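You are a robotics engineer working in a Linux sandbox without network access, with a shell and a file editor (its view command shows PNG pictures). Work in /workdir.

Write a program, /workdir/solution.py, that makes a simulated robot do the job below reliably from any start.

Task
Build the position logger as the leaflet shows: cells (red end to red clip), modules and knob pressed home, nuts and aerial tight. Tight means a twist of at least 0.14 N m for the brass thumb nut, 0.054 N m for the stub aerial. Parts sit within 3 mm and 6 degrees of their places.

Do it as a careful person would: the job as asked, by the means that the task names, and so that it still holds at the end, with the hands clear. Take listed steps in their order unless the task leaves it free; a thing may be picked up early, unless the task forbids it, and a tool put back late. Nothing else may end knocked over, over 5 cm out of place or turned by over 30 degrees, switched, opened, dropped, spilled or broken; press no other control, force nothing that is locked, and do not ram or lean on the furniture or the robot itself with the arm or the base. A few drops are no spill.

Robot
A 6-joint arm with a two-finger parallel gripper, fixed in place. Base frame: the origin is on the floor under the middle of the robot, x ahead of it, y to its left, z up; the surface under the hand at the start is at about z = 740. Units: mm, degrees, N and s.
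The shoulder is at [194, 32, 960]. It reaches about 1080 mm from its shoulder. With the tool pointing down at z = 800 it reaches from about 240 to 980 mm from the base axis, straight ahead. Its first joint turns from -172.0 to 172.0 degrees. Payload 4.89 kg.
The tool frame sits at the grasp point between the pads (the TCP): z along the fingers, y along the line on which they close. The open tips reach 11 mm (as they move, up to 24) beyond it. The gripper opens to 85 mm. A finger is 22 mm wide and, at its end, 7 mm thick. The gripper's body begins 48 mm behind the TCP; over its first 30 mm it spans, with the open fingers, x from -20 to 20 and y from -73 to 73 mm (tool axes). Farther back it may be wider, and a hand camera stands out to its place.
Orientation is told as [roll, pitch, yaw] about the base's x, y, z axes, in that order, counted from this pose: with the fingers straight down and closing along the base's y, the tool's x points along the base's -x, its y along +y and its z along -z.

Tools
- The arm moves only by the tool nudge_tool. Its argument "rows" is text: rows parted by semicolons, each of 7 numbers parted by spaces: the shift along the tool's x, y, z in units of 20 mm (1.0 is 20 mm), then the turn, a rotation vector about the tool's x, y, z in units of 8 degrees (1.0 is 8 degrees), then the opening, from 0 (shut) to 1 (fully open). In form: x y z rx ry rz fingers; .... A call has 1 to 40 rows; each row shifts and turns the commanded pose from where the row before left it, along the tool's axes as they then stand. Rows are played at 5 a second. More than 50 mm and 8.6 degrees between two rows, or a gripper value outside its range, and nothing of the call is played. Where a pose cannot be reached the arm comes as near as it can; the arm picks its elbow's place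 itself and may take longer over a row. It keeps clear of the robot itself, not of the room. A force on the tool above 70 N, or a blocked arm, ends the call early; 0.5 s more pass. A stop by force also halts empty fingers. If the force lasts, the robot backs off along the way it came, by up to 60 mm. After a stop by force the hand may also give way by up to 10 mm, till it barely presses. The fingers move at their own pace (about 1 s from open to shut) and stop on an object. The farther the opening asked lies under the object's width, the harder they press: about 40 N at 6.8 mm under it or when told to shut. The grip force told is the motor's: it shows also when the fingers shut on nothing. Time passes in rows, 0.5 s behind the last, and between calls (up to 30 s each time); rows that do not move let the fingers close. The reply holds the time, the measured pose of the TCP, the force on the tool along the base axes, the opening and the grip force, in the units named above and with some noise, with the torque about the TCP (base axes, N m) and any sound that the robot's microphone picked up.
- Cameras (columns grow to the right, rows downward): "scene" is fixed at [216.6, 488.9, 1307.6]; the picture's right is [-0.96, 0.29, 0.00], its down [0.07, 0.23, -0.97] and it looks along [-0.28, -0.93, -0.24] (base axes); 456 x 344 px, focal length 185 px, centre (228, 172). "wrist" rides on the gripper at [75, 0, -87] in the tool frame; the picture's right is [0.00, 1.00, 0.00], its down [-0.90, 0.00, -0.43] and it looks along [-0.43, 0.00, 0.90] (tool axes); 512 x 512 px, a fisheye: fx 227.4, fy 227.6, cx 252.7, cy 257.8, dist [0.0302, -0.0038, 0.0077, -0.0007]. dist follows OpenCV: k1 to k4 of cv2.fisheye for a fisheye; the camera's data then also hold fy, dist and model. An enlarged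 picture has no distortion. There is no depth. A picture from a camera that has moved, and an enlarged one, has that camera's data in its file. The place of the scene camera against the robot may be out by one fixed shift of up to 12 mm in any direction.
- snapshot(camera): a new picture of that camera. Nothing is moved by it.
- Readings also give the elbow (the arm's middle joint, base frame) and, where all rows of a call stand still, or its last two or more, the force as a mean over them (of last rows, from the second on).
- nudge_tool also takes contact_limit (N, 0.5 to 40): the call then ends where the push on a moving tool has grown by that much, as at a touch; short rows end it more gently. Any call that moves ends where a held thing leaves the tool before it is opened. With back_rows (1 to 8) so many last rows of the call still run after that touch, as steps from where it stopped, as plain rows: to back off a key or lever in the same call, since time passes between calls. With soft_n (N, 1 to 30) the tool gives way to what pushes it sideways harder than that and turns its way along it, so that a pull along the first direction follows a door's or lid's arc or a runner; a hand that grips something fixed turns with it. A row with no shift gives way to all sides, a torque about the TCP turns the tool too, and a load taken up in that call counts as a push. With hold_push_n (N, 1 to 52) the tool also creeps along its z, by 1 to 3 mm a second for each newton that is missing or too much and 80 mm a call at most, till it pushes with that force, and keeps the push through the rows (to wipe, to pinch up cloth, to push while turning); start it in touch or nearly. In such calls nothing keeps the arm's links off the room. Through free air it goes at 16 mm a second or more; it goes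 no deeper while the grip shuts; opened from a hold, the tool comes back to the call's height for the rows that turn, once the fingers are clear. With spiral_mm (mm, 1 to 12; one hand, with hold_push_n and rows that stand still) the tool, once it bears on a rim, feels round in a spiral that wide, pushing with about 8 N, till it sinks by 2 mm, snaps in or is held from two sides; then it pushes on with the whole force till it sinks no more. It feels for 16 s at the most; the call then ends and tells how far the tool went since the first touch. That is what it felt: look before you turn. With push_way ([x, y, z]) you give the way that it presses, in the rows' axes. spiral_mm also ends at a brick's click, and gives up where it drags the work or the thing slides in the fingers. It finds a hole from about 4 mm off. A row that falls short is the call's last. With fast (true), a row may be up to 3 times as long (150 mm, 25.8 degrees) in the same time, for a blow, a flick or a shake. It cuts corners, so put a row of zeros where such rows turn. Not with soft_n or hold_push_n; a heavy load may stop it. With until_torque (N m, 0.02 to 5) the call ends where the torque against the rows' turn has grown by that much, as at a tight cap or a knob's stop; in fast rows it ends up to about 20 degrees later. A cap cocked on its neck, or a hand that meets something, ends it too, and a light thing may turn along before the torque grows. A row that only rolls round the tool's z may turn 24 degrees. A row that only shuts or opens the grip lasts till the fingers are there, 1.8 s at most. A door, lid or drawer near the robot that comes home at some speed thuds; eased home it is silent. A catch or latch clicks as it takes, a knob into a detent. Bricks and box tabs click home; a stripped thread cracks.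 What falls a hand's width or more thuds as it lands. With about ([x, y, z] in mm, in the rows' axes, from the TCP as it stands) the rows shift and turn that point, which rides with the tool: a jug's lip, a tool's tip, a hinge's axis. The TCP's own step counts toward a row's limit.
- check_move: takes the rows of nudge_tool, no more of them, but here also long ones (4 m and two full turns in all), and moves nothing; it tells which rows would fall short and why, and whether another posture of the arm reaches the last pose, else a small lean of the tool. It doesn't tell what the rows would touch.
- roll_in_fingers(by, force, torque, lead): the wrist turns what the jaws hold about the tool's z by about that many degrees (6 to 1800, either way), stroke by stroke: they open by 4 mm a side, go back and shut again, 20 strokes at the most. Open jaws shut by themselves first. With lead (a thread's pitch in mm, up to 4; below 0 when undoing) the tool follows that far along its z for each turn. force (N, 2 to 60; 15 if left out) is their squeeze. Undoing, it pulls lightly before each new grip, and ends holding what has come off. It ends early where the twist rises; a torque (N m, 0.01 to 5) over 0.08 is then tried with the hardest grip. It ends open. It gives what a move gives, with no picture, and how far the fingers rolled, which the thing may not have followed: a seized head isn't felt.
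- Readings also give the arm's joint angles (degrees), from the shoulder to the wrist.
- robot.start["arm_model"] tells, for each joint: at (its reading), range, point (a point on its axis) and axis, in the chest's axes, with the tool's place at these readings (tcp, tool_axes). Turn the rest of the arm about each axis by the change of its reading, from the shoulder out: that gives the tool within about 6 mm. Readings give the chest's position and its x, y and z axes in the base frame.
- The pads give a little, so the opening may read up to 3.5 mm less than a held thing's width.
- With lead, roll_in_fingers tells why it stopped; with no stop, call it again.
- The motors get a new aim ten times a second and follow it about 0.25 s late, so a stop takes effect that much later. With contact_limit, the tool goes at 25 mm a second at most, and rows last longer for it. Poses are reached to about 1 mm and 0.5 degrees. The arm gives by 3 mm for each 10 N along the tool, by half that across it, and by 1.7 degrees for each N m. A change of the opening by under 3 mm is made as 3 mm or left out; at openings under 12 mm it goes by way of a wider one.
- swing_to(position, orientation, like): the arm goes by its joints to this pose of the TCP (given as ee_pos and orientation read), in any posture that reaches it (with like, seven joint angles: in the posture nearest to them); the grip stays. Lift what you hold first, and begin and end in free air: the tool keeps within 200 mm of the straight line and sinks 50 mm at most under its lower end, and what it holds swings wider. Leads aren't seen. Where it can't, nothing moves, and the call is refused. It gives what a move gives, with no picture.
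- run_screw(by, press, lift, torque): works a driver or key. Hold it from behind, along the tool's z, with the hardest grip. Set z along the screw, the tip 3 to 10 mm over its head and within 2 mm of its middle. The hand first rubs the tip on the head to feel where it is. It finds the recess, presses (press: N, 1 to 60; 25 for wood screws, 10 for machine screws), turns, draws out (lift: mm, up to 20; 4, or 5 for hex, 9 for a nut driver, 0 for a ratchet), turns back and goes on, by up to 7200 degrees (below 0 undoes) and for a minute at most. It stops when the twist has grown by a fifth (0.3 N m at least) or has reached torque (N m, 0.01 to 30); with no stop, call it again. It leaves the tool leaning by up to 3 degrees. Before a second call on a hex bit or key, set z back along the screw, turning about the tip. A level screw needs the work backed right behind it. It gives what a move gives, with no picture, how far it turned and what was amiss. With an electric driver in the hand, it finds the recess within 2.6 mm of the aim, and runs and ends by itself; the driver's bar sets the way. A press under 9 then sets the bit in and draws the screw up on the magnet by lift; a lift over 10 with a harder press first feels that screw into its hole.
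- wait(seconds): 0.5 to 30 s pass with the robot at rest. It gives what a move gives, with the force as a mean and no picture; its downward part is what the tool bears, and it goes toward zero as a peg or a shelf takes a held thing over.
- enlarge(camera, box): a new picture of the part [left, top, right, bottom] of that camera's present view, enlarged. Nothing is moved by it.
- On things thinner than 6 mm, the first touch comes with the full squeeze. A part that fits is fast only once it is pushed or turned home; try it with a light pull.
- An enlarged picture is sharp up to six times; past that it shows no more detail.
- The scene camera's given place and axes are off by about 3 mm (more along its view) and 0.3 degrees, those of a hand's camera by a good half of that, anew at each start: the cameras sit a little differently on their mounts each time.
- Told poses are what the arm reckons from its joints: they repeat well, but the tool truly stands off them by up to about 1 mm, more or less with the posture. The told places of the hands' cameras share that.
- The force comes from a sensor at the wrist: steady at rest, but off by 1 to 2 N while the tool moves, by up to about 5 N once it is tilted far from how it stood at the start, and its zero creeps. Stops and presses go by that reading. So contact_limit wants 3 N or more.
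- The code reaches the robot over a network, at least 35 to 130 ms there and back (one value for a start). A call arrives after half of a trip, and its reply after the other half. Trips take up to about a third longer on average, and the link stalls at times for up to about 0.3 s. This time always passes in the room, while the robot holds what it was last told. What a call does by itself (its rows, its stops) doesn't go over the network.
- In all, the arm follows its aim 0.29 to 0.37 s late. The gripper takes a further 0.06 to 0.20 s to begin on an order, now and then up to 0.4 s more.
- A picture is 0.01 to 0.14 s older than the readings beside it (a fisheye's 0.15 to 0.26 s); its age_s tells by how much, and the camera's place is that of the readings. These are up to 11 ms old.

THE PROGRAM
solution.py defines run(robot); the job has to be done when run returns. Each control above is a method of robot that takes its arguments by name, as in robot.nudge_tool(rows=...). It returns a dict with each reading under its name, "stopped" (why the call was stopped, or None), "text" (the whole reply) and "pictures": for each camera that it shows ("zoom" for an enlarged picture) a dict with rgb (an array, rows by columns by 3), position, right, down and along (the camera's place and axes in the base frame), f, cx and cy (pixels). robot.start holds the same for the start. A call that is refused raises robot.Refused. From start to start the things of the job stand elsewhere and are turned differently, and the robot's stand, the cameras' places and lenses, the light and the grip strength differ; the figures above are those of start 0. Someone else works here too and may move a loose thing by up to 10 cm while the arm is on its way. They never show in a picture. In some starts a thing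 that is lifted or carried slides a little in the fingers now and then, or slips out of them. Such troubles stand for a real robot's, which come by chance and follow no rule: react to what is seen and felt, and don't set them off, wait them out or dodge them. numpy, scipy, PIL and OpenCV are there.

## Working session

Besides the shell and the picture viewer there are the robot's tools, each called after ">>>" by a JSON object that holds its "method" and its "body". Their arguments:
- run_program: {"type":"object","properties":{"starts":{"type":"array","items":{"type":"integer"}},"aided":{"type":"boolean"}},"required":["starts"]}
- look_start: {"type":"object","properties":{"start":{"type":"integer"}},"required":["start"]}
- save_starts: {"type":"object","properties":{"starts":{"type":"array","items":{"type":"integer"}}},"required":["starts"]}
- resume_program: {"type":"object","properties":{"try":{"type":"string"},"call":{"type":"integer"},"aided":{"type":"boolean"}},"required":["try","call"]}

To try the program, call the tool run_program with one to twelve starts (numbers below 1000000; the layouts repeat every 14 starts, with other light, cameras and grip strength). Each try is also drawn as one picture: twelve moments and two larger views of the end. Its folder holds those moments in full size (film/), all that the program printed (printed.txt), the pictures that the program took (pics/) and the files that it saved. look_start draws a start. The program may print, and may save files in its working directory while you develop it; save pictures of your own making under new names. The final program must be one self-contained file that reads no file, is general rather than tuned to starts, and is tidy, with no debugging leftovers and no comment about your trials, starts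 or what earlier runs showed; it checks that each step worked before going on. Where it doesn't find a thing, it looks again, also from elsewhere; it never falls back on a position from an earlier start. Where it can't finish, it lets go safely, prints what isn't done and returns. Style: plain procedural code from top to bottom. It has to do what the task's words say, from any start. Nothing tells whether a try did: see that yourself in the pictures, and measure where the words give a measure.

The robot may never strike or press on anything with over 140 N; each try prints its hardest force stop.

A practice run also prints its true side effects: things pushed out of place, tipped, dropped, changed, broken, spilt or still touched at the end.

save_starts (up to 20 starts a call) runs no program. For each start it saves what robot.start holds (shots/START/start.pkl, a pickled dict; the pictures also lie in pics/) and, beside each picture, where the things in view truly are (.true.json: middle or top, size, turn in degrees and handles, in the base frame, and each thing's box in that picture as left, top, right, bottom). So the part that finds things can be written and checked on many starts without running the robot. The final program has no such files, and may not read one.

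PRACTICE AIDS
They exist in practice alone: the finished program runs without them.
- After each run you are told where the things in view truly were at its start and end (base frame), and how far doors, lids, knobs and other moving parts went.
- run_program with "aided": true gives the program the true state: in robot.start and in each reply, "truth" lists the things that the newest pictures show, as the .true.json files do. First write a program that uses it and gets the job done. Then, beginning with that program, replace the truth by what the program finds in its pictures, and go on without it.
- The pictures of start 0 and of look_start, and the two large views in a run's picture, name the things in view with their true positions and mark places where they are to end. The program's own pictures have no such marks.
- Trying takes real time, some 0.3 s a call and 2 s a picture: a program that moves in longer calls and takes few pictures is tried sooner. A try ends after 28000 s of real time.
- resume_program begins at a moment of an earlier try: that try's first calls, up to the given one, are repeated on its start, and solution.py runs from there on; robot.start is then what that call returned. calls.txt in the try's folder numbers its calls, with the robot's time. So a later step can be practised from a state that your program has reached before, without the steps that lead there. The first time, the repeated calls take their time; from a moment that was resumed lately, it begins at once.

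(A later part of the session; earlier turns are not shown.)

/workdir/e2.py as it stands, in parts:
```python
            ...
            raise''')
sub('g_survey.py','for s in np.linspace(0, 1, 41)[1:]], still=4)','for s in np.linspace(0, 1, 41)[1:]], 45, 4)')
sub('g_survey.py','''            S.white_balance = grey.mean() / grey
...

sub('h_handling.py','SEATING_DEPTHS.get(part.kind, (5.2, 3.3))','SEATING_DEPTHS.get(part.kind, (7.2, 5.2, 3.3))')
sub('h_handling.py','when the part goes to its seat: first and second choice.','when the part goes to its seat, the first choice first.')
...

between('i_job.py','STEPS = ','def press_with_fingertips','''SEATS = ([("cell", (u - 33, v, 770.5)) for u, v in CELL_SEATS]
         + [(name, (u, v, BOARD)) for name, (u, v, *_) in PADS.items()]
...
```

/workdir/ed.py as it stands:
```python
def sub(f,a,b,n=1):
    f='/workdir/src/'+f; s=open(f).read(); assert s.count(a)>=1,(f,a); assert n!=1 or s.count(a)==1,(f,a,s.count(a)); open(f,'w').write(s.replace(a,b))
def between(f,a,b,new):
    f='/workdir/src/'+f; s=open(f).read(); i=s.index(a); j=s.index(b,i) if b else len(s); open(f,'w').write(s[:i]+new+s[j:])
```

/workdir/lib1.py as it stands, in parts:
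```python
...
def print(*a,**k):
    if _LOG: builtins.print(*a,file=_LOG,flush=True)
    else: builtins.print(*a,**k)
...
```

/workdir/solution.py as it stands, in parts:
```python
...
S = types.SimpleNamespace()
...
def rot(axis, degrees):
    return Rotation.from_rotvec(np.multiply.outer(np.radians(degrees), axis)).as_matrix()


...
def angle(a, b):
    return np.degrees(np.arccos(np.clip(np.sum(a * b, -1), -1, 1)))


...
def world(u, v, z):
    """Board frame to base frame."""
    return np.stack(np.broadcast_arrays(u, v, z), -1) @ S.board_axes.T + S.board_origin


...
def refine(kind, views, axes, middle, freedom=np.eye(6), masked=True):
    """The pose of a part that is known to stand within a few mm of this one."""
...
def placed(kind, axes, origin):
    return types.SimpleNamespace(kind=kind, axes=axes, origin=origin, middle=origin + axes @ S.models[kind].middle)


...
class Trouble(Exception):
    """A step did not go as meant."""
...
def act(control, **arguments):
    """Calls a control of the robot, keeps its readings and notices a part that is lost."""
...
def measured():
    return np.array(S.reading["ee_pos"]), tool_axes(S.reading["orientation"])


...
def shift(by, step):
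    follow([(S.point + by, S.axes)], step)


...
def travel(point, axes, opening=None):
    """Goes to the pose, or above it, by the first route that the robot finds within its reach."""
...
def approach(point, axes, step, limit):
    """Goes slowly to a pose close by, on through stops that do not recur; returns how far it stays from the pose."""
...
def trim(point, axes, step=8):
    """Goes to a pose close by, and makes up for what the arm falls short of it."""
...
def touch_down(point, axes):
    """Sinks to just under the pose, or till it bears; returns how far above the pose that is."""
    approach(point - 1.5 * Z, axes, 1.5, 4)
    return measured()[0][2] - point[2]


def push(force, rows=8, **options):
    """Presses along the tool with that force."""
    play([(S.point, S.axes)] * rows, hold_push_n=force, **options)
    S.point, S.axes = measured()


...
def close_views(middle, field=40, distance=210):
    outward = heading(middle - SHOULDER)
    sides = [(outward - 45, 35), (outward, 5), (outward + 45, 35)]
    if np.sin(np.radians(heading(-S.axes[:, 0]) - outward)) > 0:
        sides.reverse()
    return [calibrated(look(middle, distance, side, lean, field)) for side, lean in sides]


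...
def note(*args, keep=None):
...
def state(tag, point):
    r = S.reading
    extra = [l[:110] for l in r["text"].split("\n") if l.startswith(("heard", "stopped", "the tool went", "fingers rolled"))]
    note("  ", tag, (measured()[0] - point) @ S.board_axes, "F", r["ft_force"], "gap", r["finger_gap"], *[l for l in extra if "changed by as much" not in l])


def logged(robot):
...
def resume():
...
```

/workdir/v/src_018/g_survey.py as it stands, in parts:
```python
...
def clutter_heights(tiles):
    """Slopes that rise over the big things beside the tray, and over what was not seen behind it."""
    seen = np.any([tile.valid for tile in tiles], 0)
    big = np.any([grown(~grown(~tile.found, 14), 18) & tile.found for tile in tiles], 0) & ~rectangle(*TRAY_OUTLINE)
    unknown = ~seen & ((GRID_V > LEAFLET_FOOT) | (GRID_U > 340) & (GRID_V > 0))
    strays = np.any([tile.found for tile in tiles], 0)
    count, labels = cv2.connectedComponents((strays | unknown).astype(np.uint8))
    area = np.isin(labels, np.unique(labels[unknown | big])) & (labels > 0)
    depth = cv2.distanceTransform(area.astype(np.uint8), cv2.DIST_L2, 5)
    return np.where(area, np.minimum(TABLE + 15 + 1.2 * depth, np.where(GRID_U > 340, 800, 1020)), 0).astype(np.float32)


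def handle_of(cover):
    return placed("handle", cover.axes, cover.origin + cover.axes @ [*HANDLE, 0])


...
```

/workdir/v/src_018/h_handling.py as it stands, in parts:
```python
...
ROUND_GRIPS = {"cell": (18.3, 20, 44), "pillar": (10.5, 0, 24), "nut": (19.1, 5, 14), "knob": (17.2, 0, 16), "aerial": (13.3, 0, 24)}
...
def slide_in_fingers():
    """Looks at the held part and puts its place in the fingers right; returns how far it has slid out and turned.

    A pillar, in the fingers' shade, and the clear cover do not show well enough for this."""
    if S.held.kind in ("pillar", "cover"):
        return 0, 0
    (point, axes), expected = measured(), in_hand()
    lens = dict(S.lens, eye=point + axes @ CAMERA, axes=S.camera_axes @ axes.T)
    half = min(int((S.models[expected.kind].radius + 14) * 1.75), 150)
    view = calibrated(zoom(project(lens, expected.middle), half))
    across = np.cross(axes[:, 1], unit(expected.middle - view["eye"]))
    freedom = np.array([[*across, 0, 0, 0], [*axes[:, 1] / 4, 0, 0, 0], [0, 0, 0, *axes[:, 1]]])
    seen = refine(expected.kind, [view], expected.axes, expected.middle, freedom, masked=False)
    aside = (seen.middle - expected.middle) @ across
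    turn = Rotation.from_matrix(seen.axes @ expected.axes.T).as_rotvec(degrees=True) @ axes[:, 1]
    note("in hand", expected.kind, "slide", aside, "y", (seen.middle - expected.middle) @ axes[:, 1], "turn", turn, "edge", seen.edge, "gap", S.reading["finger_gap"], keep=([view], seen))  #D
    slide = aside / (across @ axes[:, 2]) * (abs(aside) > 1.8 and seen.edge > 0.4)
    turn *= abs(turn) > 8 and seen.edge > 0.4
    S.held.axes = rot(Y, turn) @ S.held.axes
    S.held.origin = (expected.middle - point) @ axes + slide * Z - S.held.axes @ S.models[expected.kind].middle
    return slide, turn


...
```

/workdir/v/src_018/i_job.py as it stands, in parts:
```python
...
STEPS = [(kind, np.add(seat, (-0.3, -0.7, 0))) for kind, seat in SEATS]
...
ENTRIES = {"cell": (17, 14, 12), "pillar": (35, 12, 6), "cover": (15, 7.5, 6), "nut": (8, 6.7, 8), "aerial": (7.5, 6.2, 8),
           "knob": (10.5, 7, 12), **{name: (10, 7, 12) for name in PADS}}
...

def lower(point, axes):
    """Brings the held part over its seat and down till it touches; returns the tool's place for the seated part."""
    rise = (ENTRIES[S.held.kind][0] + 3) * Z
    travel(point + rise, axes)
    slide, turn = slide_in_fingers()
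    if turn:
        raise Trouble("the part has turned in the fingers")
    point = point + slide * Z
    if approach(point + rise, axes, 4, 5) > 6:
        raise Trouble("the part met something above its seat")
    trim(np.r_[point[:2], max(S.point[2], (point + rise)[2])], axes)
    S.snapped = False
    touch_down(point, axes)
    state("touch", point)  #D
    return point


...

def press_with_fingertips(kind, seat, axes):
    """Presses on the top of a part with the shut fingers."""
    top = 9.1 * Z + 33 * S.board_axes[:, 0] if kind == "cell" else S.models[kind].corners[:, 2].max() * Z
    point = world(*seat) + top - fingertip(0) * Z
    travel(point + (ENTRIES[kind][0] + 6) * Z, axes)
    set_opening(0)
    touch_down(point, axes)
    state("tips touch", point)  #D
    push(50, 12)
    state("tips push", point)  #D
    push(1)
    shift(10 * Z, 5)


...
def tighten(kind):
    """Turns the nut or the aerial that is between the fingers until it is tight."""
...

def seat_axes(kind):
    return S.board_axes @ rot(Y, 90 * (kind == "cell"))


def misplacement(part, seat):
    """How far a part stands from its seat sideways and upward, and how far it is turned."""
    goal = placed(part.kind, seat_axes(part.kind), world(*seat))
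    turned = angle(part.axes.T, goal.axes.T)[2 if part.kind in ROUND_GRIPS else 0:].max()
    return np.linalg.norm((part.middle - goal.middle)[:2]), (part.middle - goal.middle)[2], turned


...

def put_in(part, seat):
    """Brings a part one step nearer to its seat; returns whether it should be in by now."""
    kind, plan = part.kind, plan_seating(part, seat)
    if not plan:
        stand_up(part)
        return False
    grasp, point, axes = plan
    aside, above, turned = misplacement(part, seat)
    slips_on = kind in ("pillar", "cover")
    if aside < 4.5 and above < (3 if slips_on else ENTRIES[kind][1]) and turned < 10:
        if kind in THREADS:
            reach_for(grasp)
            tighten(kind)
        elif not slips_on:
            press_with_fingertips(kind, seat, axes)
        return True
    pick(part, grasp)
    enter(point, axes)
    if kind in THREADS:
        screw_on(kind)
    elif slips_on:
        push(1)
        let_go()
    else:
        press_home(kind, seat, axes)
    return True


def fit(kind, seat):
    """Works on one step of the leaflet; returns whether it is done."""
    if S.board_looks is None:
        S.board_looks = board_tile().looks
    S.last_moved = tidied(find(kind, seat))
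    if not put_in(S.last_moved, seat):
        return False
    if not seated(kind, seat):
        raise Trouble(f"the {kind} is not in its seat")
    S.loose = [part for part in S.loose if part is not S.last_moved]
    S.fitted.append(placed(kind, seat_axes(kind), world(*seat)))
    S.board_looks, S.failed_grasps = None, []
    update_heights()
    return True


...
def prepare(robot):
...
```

```bash
cd /workdir && cat > e3.py <<'E'
from ed import *
sub('h_handling.py','(abs(aside) > 1.8 and seen.edge > 0.4)','(abs(aside) > 1.8 and seen.edge > 0.25)')
between('i_job.py','def lower(','def press_with_fingertips','''def hover(point, axes):
    """Brings the held part just over its seat; returns the tool's place for the seated part."""
    rise = (ENTRIES[S.held.kind][0] + 3) * Z
    travel(point + rise, axes)
    slide, turn = slide_in_fingers()
    if turn:
        raise Trouble("the part has turned in the fingers")
    point = point + slide * Z
    if approach(point + rise, axes, 4, 5) > 6:
        raise Trouble("the part met something above its seat")
    trim(np.r_[point[:2], max(S.point[2], (point + rise)[2])], axes)
    return point


def load():
    """The weight that hangs on the tool at rest."""
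    return -act("wait", seconds=1.5)["ft_force"][2]


def enter(point, axes):
    """Sets the held part on its seat under a light push, feeling round for the opening unless it has clearly gone in.

    A part that seems too high gets a light pull: if the board comes along, it is in, and has only slid in the fingers."""
    kind = S.held.kind
    _, entered, force = ENTRIES[kind]
    for _ in range(2):
        point = hover(point, axes)
        own_weight, S.snapped = load(), False
        on_the_rim = touch_down(point, axes) > entered - 1 and not S.snapped
        state(f"touch w{own_weight:.2f}", point)  #D
        push(force, 4, **dict(spiral_mm=4 if kind in ("pillar", "cover") else 3) if on_the_rim else {})
        state("spiral" if on_the_rim else "light", point)  #D
        S.dev_point = point  #D
        if S.snapped or measured()[0][2] - point[2] < entered:
            return
        push(1)
        shift(4 * Z, 1)
        if load() > own_weight + 0.9:
            state("HOLDS", point)  #D
            push(force)
            return
        state("free", point)  #D
    raise Trouble(f"the {kind} did not enter its seat")


''')
between('i_job.py','def seat_axes','def put_in','''def in_seat(kind, seat):
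    return placed(kind, S.board_axes @ rot(Y, 90 * (kind == "cell")), world(*seat))


def misplacement(part, goal):
    """How far a part stands from the goal sideways and upward, and how far it is turned."""
    turned = angle(part.axes.T, goal.axes.T)[2 if part.kind in ROUND_GRIPS else 0:].max()
    return np.linalg.norm((part.middle - goal.middle)[:2]), (part.middle - goal.middle)[2], turned


def seated(kind, seat):
    """Looks whether a part of this kind is in its seat; the clear cover is told by its handle."""
    goal = handle_of(in_seat(kind, seat)) if kind == "cover" else in_seat(kind, seat)
    views = close_views(goal.middle + 6 * Z * (kind == "cover"), 44)
    seen = refine(goal.kind, views, goal.axes, goal.middle)
    aside, above, turned = misplacement(seen, goal)
    note("seated", kind, (seen.middle - goal.middle) @ S.board_axes, "turned", turned, "edge", seen.edge, "col", seen.colour, "snap", S.snapped, keep=(views, seen))  #D
    return seen.edge > 0.3 and aside < 4.5 and abs(above) < 3 and turned < 6


''')
sub('i_job.py','misplacement(part, seat)','misplacement(part, in_seat(kind, seat))')
sub('i_job.py','S.fitted.append(placed(kind, seat_axes(kind), world(*seat)))','S.fitted.append(in_seat(kind, seat))')
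sub('g_survey.py','''    count, labels = cv2.connectedComponents((strays | unknown).astype(np.uint8))''','''    labels = cv2.connectedComponents((strays | unknown).astype(np.uint8))[1]''')
E
python e3.py && python build.py 'RESUME=("018_start12",17)' && python undefined.py && cat >> solution.py <<'E'

def run(robot):
    robot = logged(robot)
    prepare(robot); resume()
    S.point, S.axes = measured(); S.opening = 0
    r = act("wait", seconds=1.5); print(r["text"])
    for i in range(4): note("contact", load())
    shift(4 * Z, 1)
    for i in range(4): note("lifted", load())
    push(8); state("down", S.point); push(1)
    try:
        tighten("nut")
    except Trouble as t:
        note("TR", t)
    note("seated", seated(*STEPS[17]))
    for i in range(8): note("free", load())
    note("seated", seated(*STEPS[13]))
    note("seated", seated(*STEPS[12]))
E
grep -h "seated" runs/018_start*/out.txt | sed 's/[][]/ /g' | awk '{k=$4; n[k]++; u[k]+=$5; v[k]+=$6; z[k]+=$7; if(!(k in e)||$11<e[k])e[k]=$11; if($9>t[k])t[k]=$9} END {for(k in n) printf "%s n%d %.2f %.2f %.2f emin %.2f tmax %.1f\n",k,n[k],u[k]/n[k],v[k]/n[k],z[k]/n[k],e[k],t[k]}'
grep -h "unload" runs/018_start*/out.txt | sed 's/[][]/ /g' | awk '{n++;u+=$4;v+=$5} END {print u/n,v/n}'; grep -c "tips" runs/018_start*/out.txt;  python st.py 018 aerial,knob | cut -c1-170
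```

```text
1654 lines
undefined []
unused ['run']
logged unused locals {'Refused', 'self', 'start'}
S never set set() S never read set()
pillar n32 -0.31 0.13 -0.47 emin 0.42 tmax 1.3
screen n8 0.26 0.70 -0.01 emin 0.61 tmax 1.1
nut n31 -0.33 0.13 -0.16 emin 0.49 tmax 2.9
cell n16 0.06 -0.06 0.36 emin 0.47 tmax 1.9
encoder n8 -0.02 0.55 0.09 emin 0.47 tmax 1.2
radio n8 0.24 0.32 0.27 emin 0.57 tmax 3.9
aerial n7 0.20 0.51 0.19 emin 0.48 tmax 0.7
compass n8 0.15 0.39 0.28 emin 0.53 tmax 2.6
knob n7 -0.08 0.26 -0.01 emin 0.53 tmax 1.4
charger n8 0.39 0.60 0.27 emin 0.49 tmax 1.4
controller n8 0.55 0.80 0.17 emin 0.51 tmax 2.6
receiver n8 0.30 0.47 0.07 emin 0.44 tmax 2.4
cover n9 -0.69 0.25 -0.16 emin 0.31 tmax 2.5
0.173051 0.294746
runs/018_start10/out.txt:0
runs/018_start11/out.txt:0
runs/018_start12/out.txt:0
runs/018_start13/out.txt:0
runs/018_start14/out.txt:0
runs/018_start17/out.txt:0
runs/018_start8/out.txt:0
runs/018_start9/out.txt:0
s10 aerial 1449 T(6.1) S(0.2 0.1 6.1) d0.0 U(0.2 0.1 6.1) R820.9 R820.7* seen(0.1 0.3 0.2) t0.41 e0.50
s10 knob 1496 T(1.4) SNAP U(0.2 0.2 0.1) seen(-0.2 -0.0 -0.2) t0.54 e0.54
s11 aerial 1339 T(5.2) S(-0.2 -0.1 5.3) d0.0 U(-0.3 -0.2 5.3) R819.1 R818.6* seen(0.1 0.5 -0.2) t0.27 e0.53
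s11 knob 1387 T(2.5) p20.9 SNAP U(0.1 0.5 1.0) seen(-0.2 0.5 0.1) t0.77 e0.56
s13 aerial 1411 T(4.6) U(-0.2 0.6 4.6) R819.5 R819.2* seen(-0.3 0.6 0.3) t0.62 e0.50
s13 knob 1486 T(2.2) p20.4 SNAP U(0.3 0.5 0.5) seen(-0.5 -0.0 0.2) t1.19 e0.57
s14 aerial 1372 T(4.8) U(-0.1 -0.0 4.8) R819.7 R819.2* seen(-0.0 0.5 0.2) t0.56 e0.48
s14 knob 1416 T(9.3) S(-0.5 -0.1 0.5) d-8.5 SNAP U(-0.5 -0.1 0.5) seen(-0.4 0.6 0.0) t0.57 e0.53
s17 aerial 1410 T(4.3) U(-0.1 -0.1 4.3) R819.7 R819.5* seen(0.2 0.3 0.8) t0.66 e0.51
s17 knob 1454 T(1.8) p20.4 SNAP U(-0.2 0.2 0.4) seen(-0.1 0.1 0.2) t0.98 e0.55
s8 aerial 1361 T(5.4) S(1.3 1.1 5.9) d0.2 U(1.4 1.2 5.8) R819.8 R819.5* seen(1.0 1.0 -0.2) t0.42 e0.54
s8 knob 1407 T(1.2) p20.5 p3-4.3 SNAP U(1.1 1.2 -4.0) seen(0.5 0.6 0.1) t1.38 e0.58
s9 aerial 1360 T(5.6) S(0.3 0.5 5.7) d0.1 U(0.3 0.5 5.7) R820.0 R818.6* seen(0.3 0.4 0.1) t0.74 e0.51
s9 knob 1408 T(1.0) p20.6 p3-4.3 SNAP U(1.0 1.2 -4.3) seen(0.4 0.2 -0.6) t0.51 e0.56
```

>>> {"method": "resume_program", "body": {"try": "018_start12", "call": 1249}}

```text
start 12: the program crashed; ended at 2217 s after 0 calls; force stops 0; side effects: logger nut1 is still touched; picture: runs/019_start12/film.png
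truly, at the start (base frame, mm): white pillar middle [66.0, 709.0, 762.0], turned -145.0 degrees; white pillar middle [99.0, 643.0, 745.0], turned -45.0 degrees; white pillar middle [279.0, 557.0, 762.0], turned 3.0 degrees; white pillar middle [366.0, 416.0, 762.0], turned 72.0 degrees; clear cover middle [134.0, 849.0, 774.0], turned 45.0 degrees; yellow lithium cell middle [194.0, 703.0, 759.0], turned -45.0 degrees; yellow lithium cell middle [161.0, 670.0, 759.0], turned 135.0 degrees; controller module middle [481.0, 435.0, 752.0], turned -20.0 degrees; compass module middle [499.0, 734.0, 747.0], turned -145.0 degrees; receiver module middle [443.0, 638.0, 758.0], turned -17.0 degrees; radio module middle [577.0, 515.0, 747.0], turned -116.0 degrees; charger module middle [536.0, 676.0, 747.0], turned 159.0 degrees; screen module middle [454.0, 530.0, 757.0], turned -59.0 degrees; encoder module middle [423.0, 470.0, 759.0], turned -99.0 degrees; brass thumb nut middle [173.0, 604.0, 757.0], turned 57.0 degrees; brass thumb nut middle [129.0, 629.0, 749.0], turned -133.0 degrees
truly, at the end (base frame, mm): white pillar middle [349.0, 625.0, 772.0], turned 144.0 degrees; white pillar middle [434.0, 711.0, 772.0], turned 135.0 degrees; white pillar middle [215.0, 759.0, 772.0], turned 40.0 degrees; clear cover middle [324.0, 735.0, 796.0], turned -45.0 degrees; yellow lithium cell middle [328.0, 797.0, 771.0], turned -45.0 degrees; yellow lithium cell middle [387.0, 738.0, 771.0], turned -45.0 degrees; controller module middle [285.0, 778.0, 767.0], turned -45.0 degrees; compass module middle [319.0, 744.0, 766.0], turned -45.0 degrees; receiver module middle [343.0, 719.0, 768.0], turned -45.0 degrees; radio module middle [369.0, 693.0, 767.0], turned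 -44.0 degrees; charger module middle [251.0, 744.0, 767.0], turned -45.0 degrees; screen module middle [286.0, 708.0, 767.0], turned -45.0 degrees; encoder module middle [324.0, 671.0, 779.0], turned -45.0 degrees; brass thumb nut middle [434.0, 710.0, 793.0], turned -6.0 degrees; brass thumb nut middle [215.0, 760.0, 798.0], turned 30.0 degrees; brass thumb nut middle [350.0, 625.0, 793.0], turned -49.0 degrees
Traceback (most recent call last):
  File "solution.py", line 1741, in run
    prepare(robot); resume()
    ~~~~~~~^^^^^^^
  File "solution.py", line 1623, in prepare
    S.robot, S.reading, S.lens = robot, robot.start, robot.start["pictures"]["wrist"]
                                                     ~~~~~~~~~~~~~~~~~~~~~~~^^^^^^^^^
KeyError: 'wrist'
```

```bash
cd /workdir && ls && cat build.py && tail -60 solution.py
```

```text
ba.py
ba2.py
ba3.py
build.py
cache.py
dev.py
e1.py
e2.py
e3.py
ed.py
exp_data.py
k.py
lg.sh
lib0.py
lib1.py
m.py
mont.py
pics
rp.py
runs
shot.py
shots
solution.py
src
st.py
start0
t1.py
t10.py
t11.py
t12.py
t13.py
t14.py
t15.py
t16.py
t17.py
t18.py
t19.py
t2.py
t20.py
t21.py
t22.py
t23.py
t3.py
t4.py
t5.py
t6.py
t7.py
t8.py
t9.py
undefined.py
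v
vis.py
import sys,glob,re
final='final' in sys.argv
out=[]
for f in sorted(glob.glob('/workdir/src/[a-y]_*.py')):
    for l in open(f).read().split('\n')[:-1]:
        if final:
            if l.rstrip().endswith('#D'): continue
            l=l.replace('#F ','')
        out.append(l)
s='\n'.join(out)+'\n'
if not final:
    s+=open('/workdir/src/z_dev.py').read()
    for a in sys.argv[1:]: s+=a+'\n'
open('/workdir/solution.py','w').write(s)
compile(s,'s','exec'); print(len(out),'lines')


def logged(robot):
    class Proxy:
        start, Refused = robot.start, robot.Refused

        def __getattr__(self, name):
            def call(**kw):
                DEV.calls += 1
                r = getattr(robot, name)(**kw)
                if "ee_pos" in r and (r["stopped"] and "as much as was asked" not in r["stopped"] and "spiral_mm" not in kw or "heard" in r["text"] and "snap" not in r["text"]):
                    note("!!", name, r["stopped"], [l for l in r["text"].split("\n") if "heard" in l], on_board(np.array(r["ee_pos"])), r["ft_force"], r["finger_gap"])
                if "ee_pos" in r and name == "nudge_tool" and len(kw) == 1 and "out of reach" not in r["text"] and not r["stopped"] and np.linalg.norm(S.point - r["ee_pos"]) > 4:
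                    note("!! off", S.point - r["ee_pos"], r["joint angles"])
                return r
            return call
    return Proxy()


KEEP = "out_of_reach mount camera_shift camera_axes board board_origin board_axes white_balance loose fitted clutter lens point axes opening".split()


def checkpoint(done):
    note("STEP", done, STEPS[done][0], f"real {time.time() - DEV.t0:.0f}")
    kept = {k: getattr(S, k) for k in KEEP}
    kept["lens"] = {k: v for k, v in S.lens.items() if k != "rgb"}
    kept["clutter"] = cv2.imencode(".png", S.clutter.astype(np.uint16))[1]
    pickle.dump((kept, DEV.calls), open(f"step{done}.pkl", "wb"))
    pickle.dump(DEV.log, open("fits.pkl", "wb"))
    return done <= LAST_STEP


def resume():
    if not RESUME:
        return 0
    kept, DEV.calls = pickle.load(open(f"/workdir/runs/{RESUME[0]}/step{RESUME[1]}.pkl", "rb"))
    kept["clutter"] = cv2.imdecode(kept["clutter"], -1).astype(np.float32)
    vars(S).update(kept)
    S.last_moved, S.survey_due = None, not S.loose
    update_heights()
    return RESUME[1]
RESUME=("018_start12",17)

def run(robot):
    robot = logged(robot)
    prepare(robot); resume()
    S.point, S.axes = measured(); S.opening = 0
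    r = act("wait", seconds=1.5); print(r["text"])
    for i in range(4): note("contact", load())
    shift(4 * Z, 1)
    for i in range(4): note("lifted", load())
    push(8); state("down", S.point); push(1)
    try:
        tighten("nut")
    except Trouble as t:
        note("TR", t)
    note("seated", seated(*STEPS[17]))
    for i in range(8): note("free", load())
    note("seated", seated(*STEPS[13]))
    note("seated", seated(*STEPS[12]))
```

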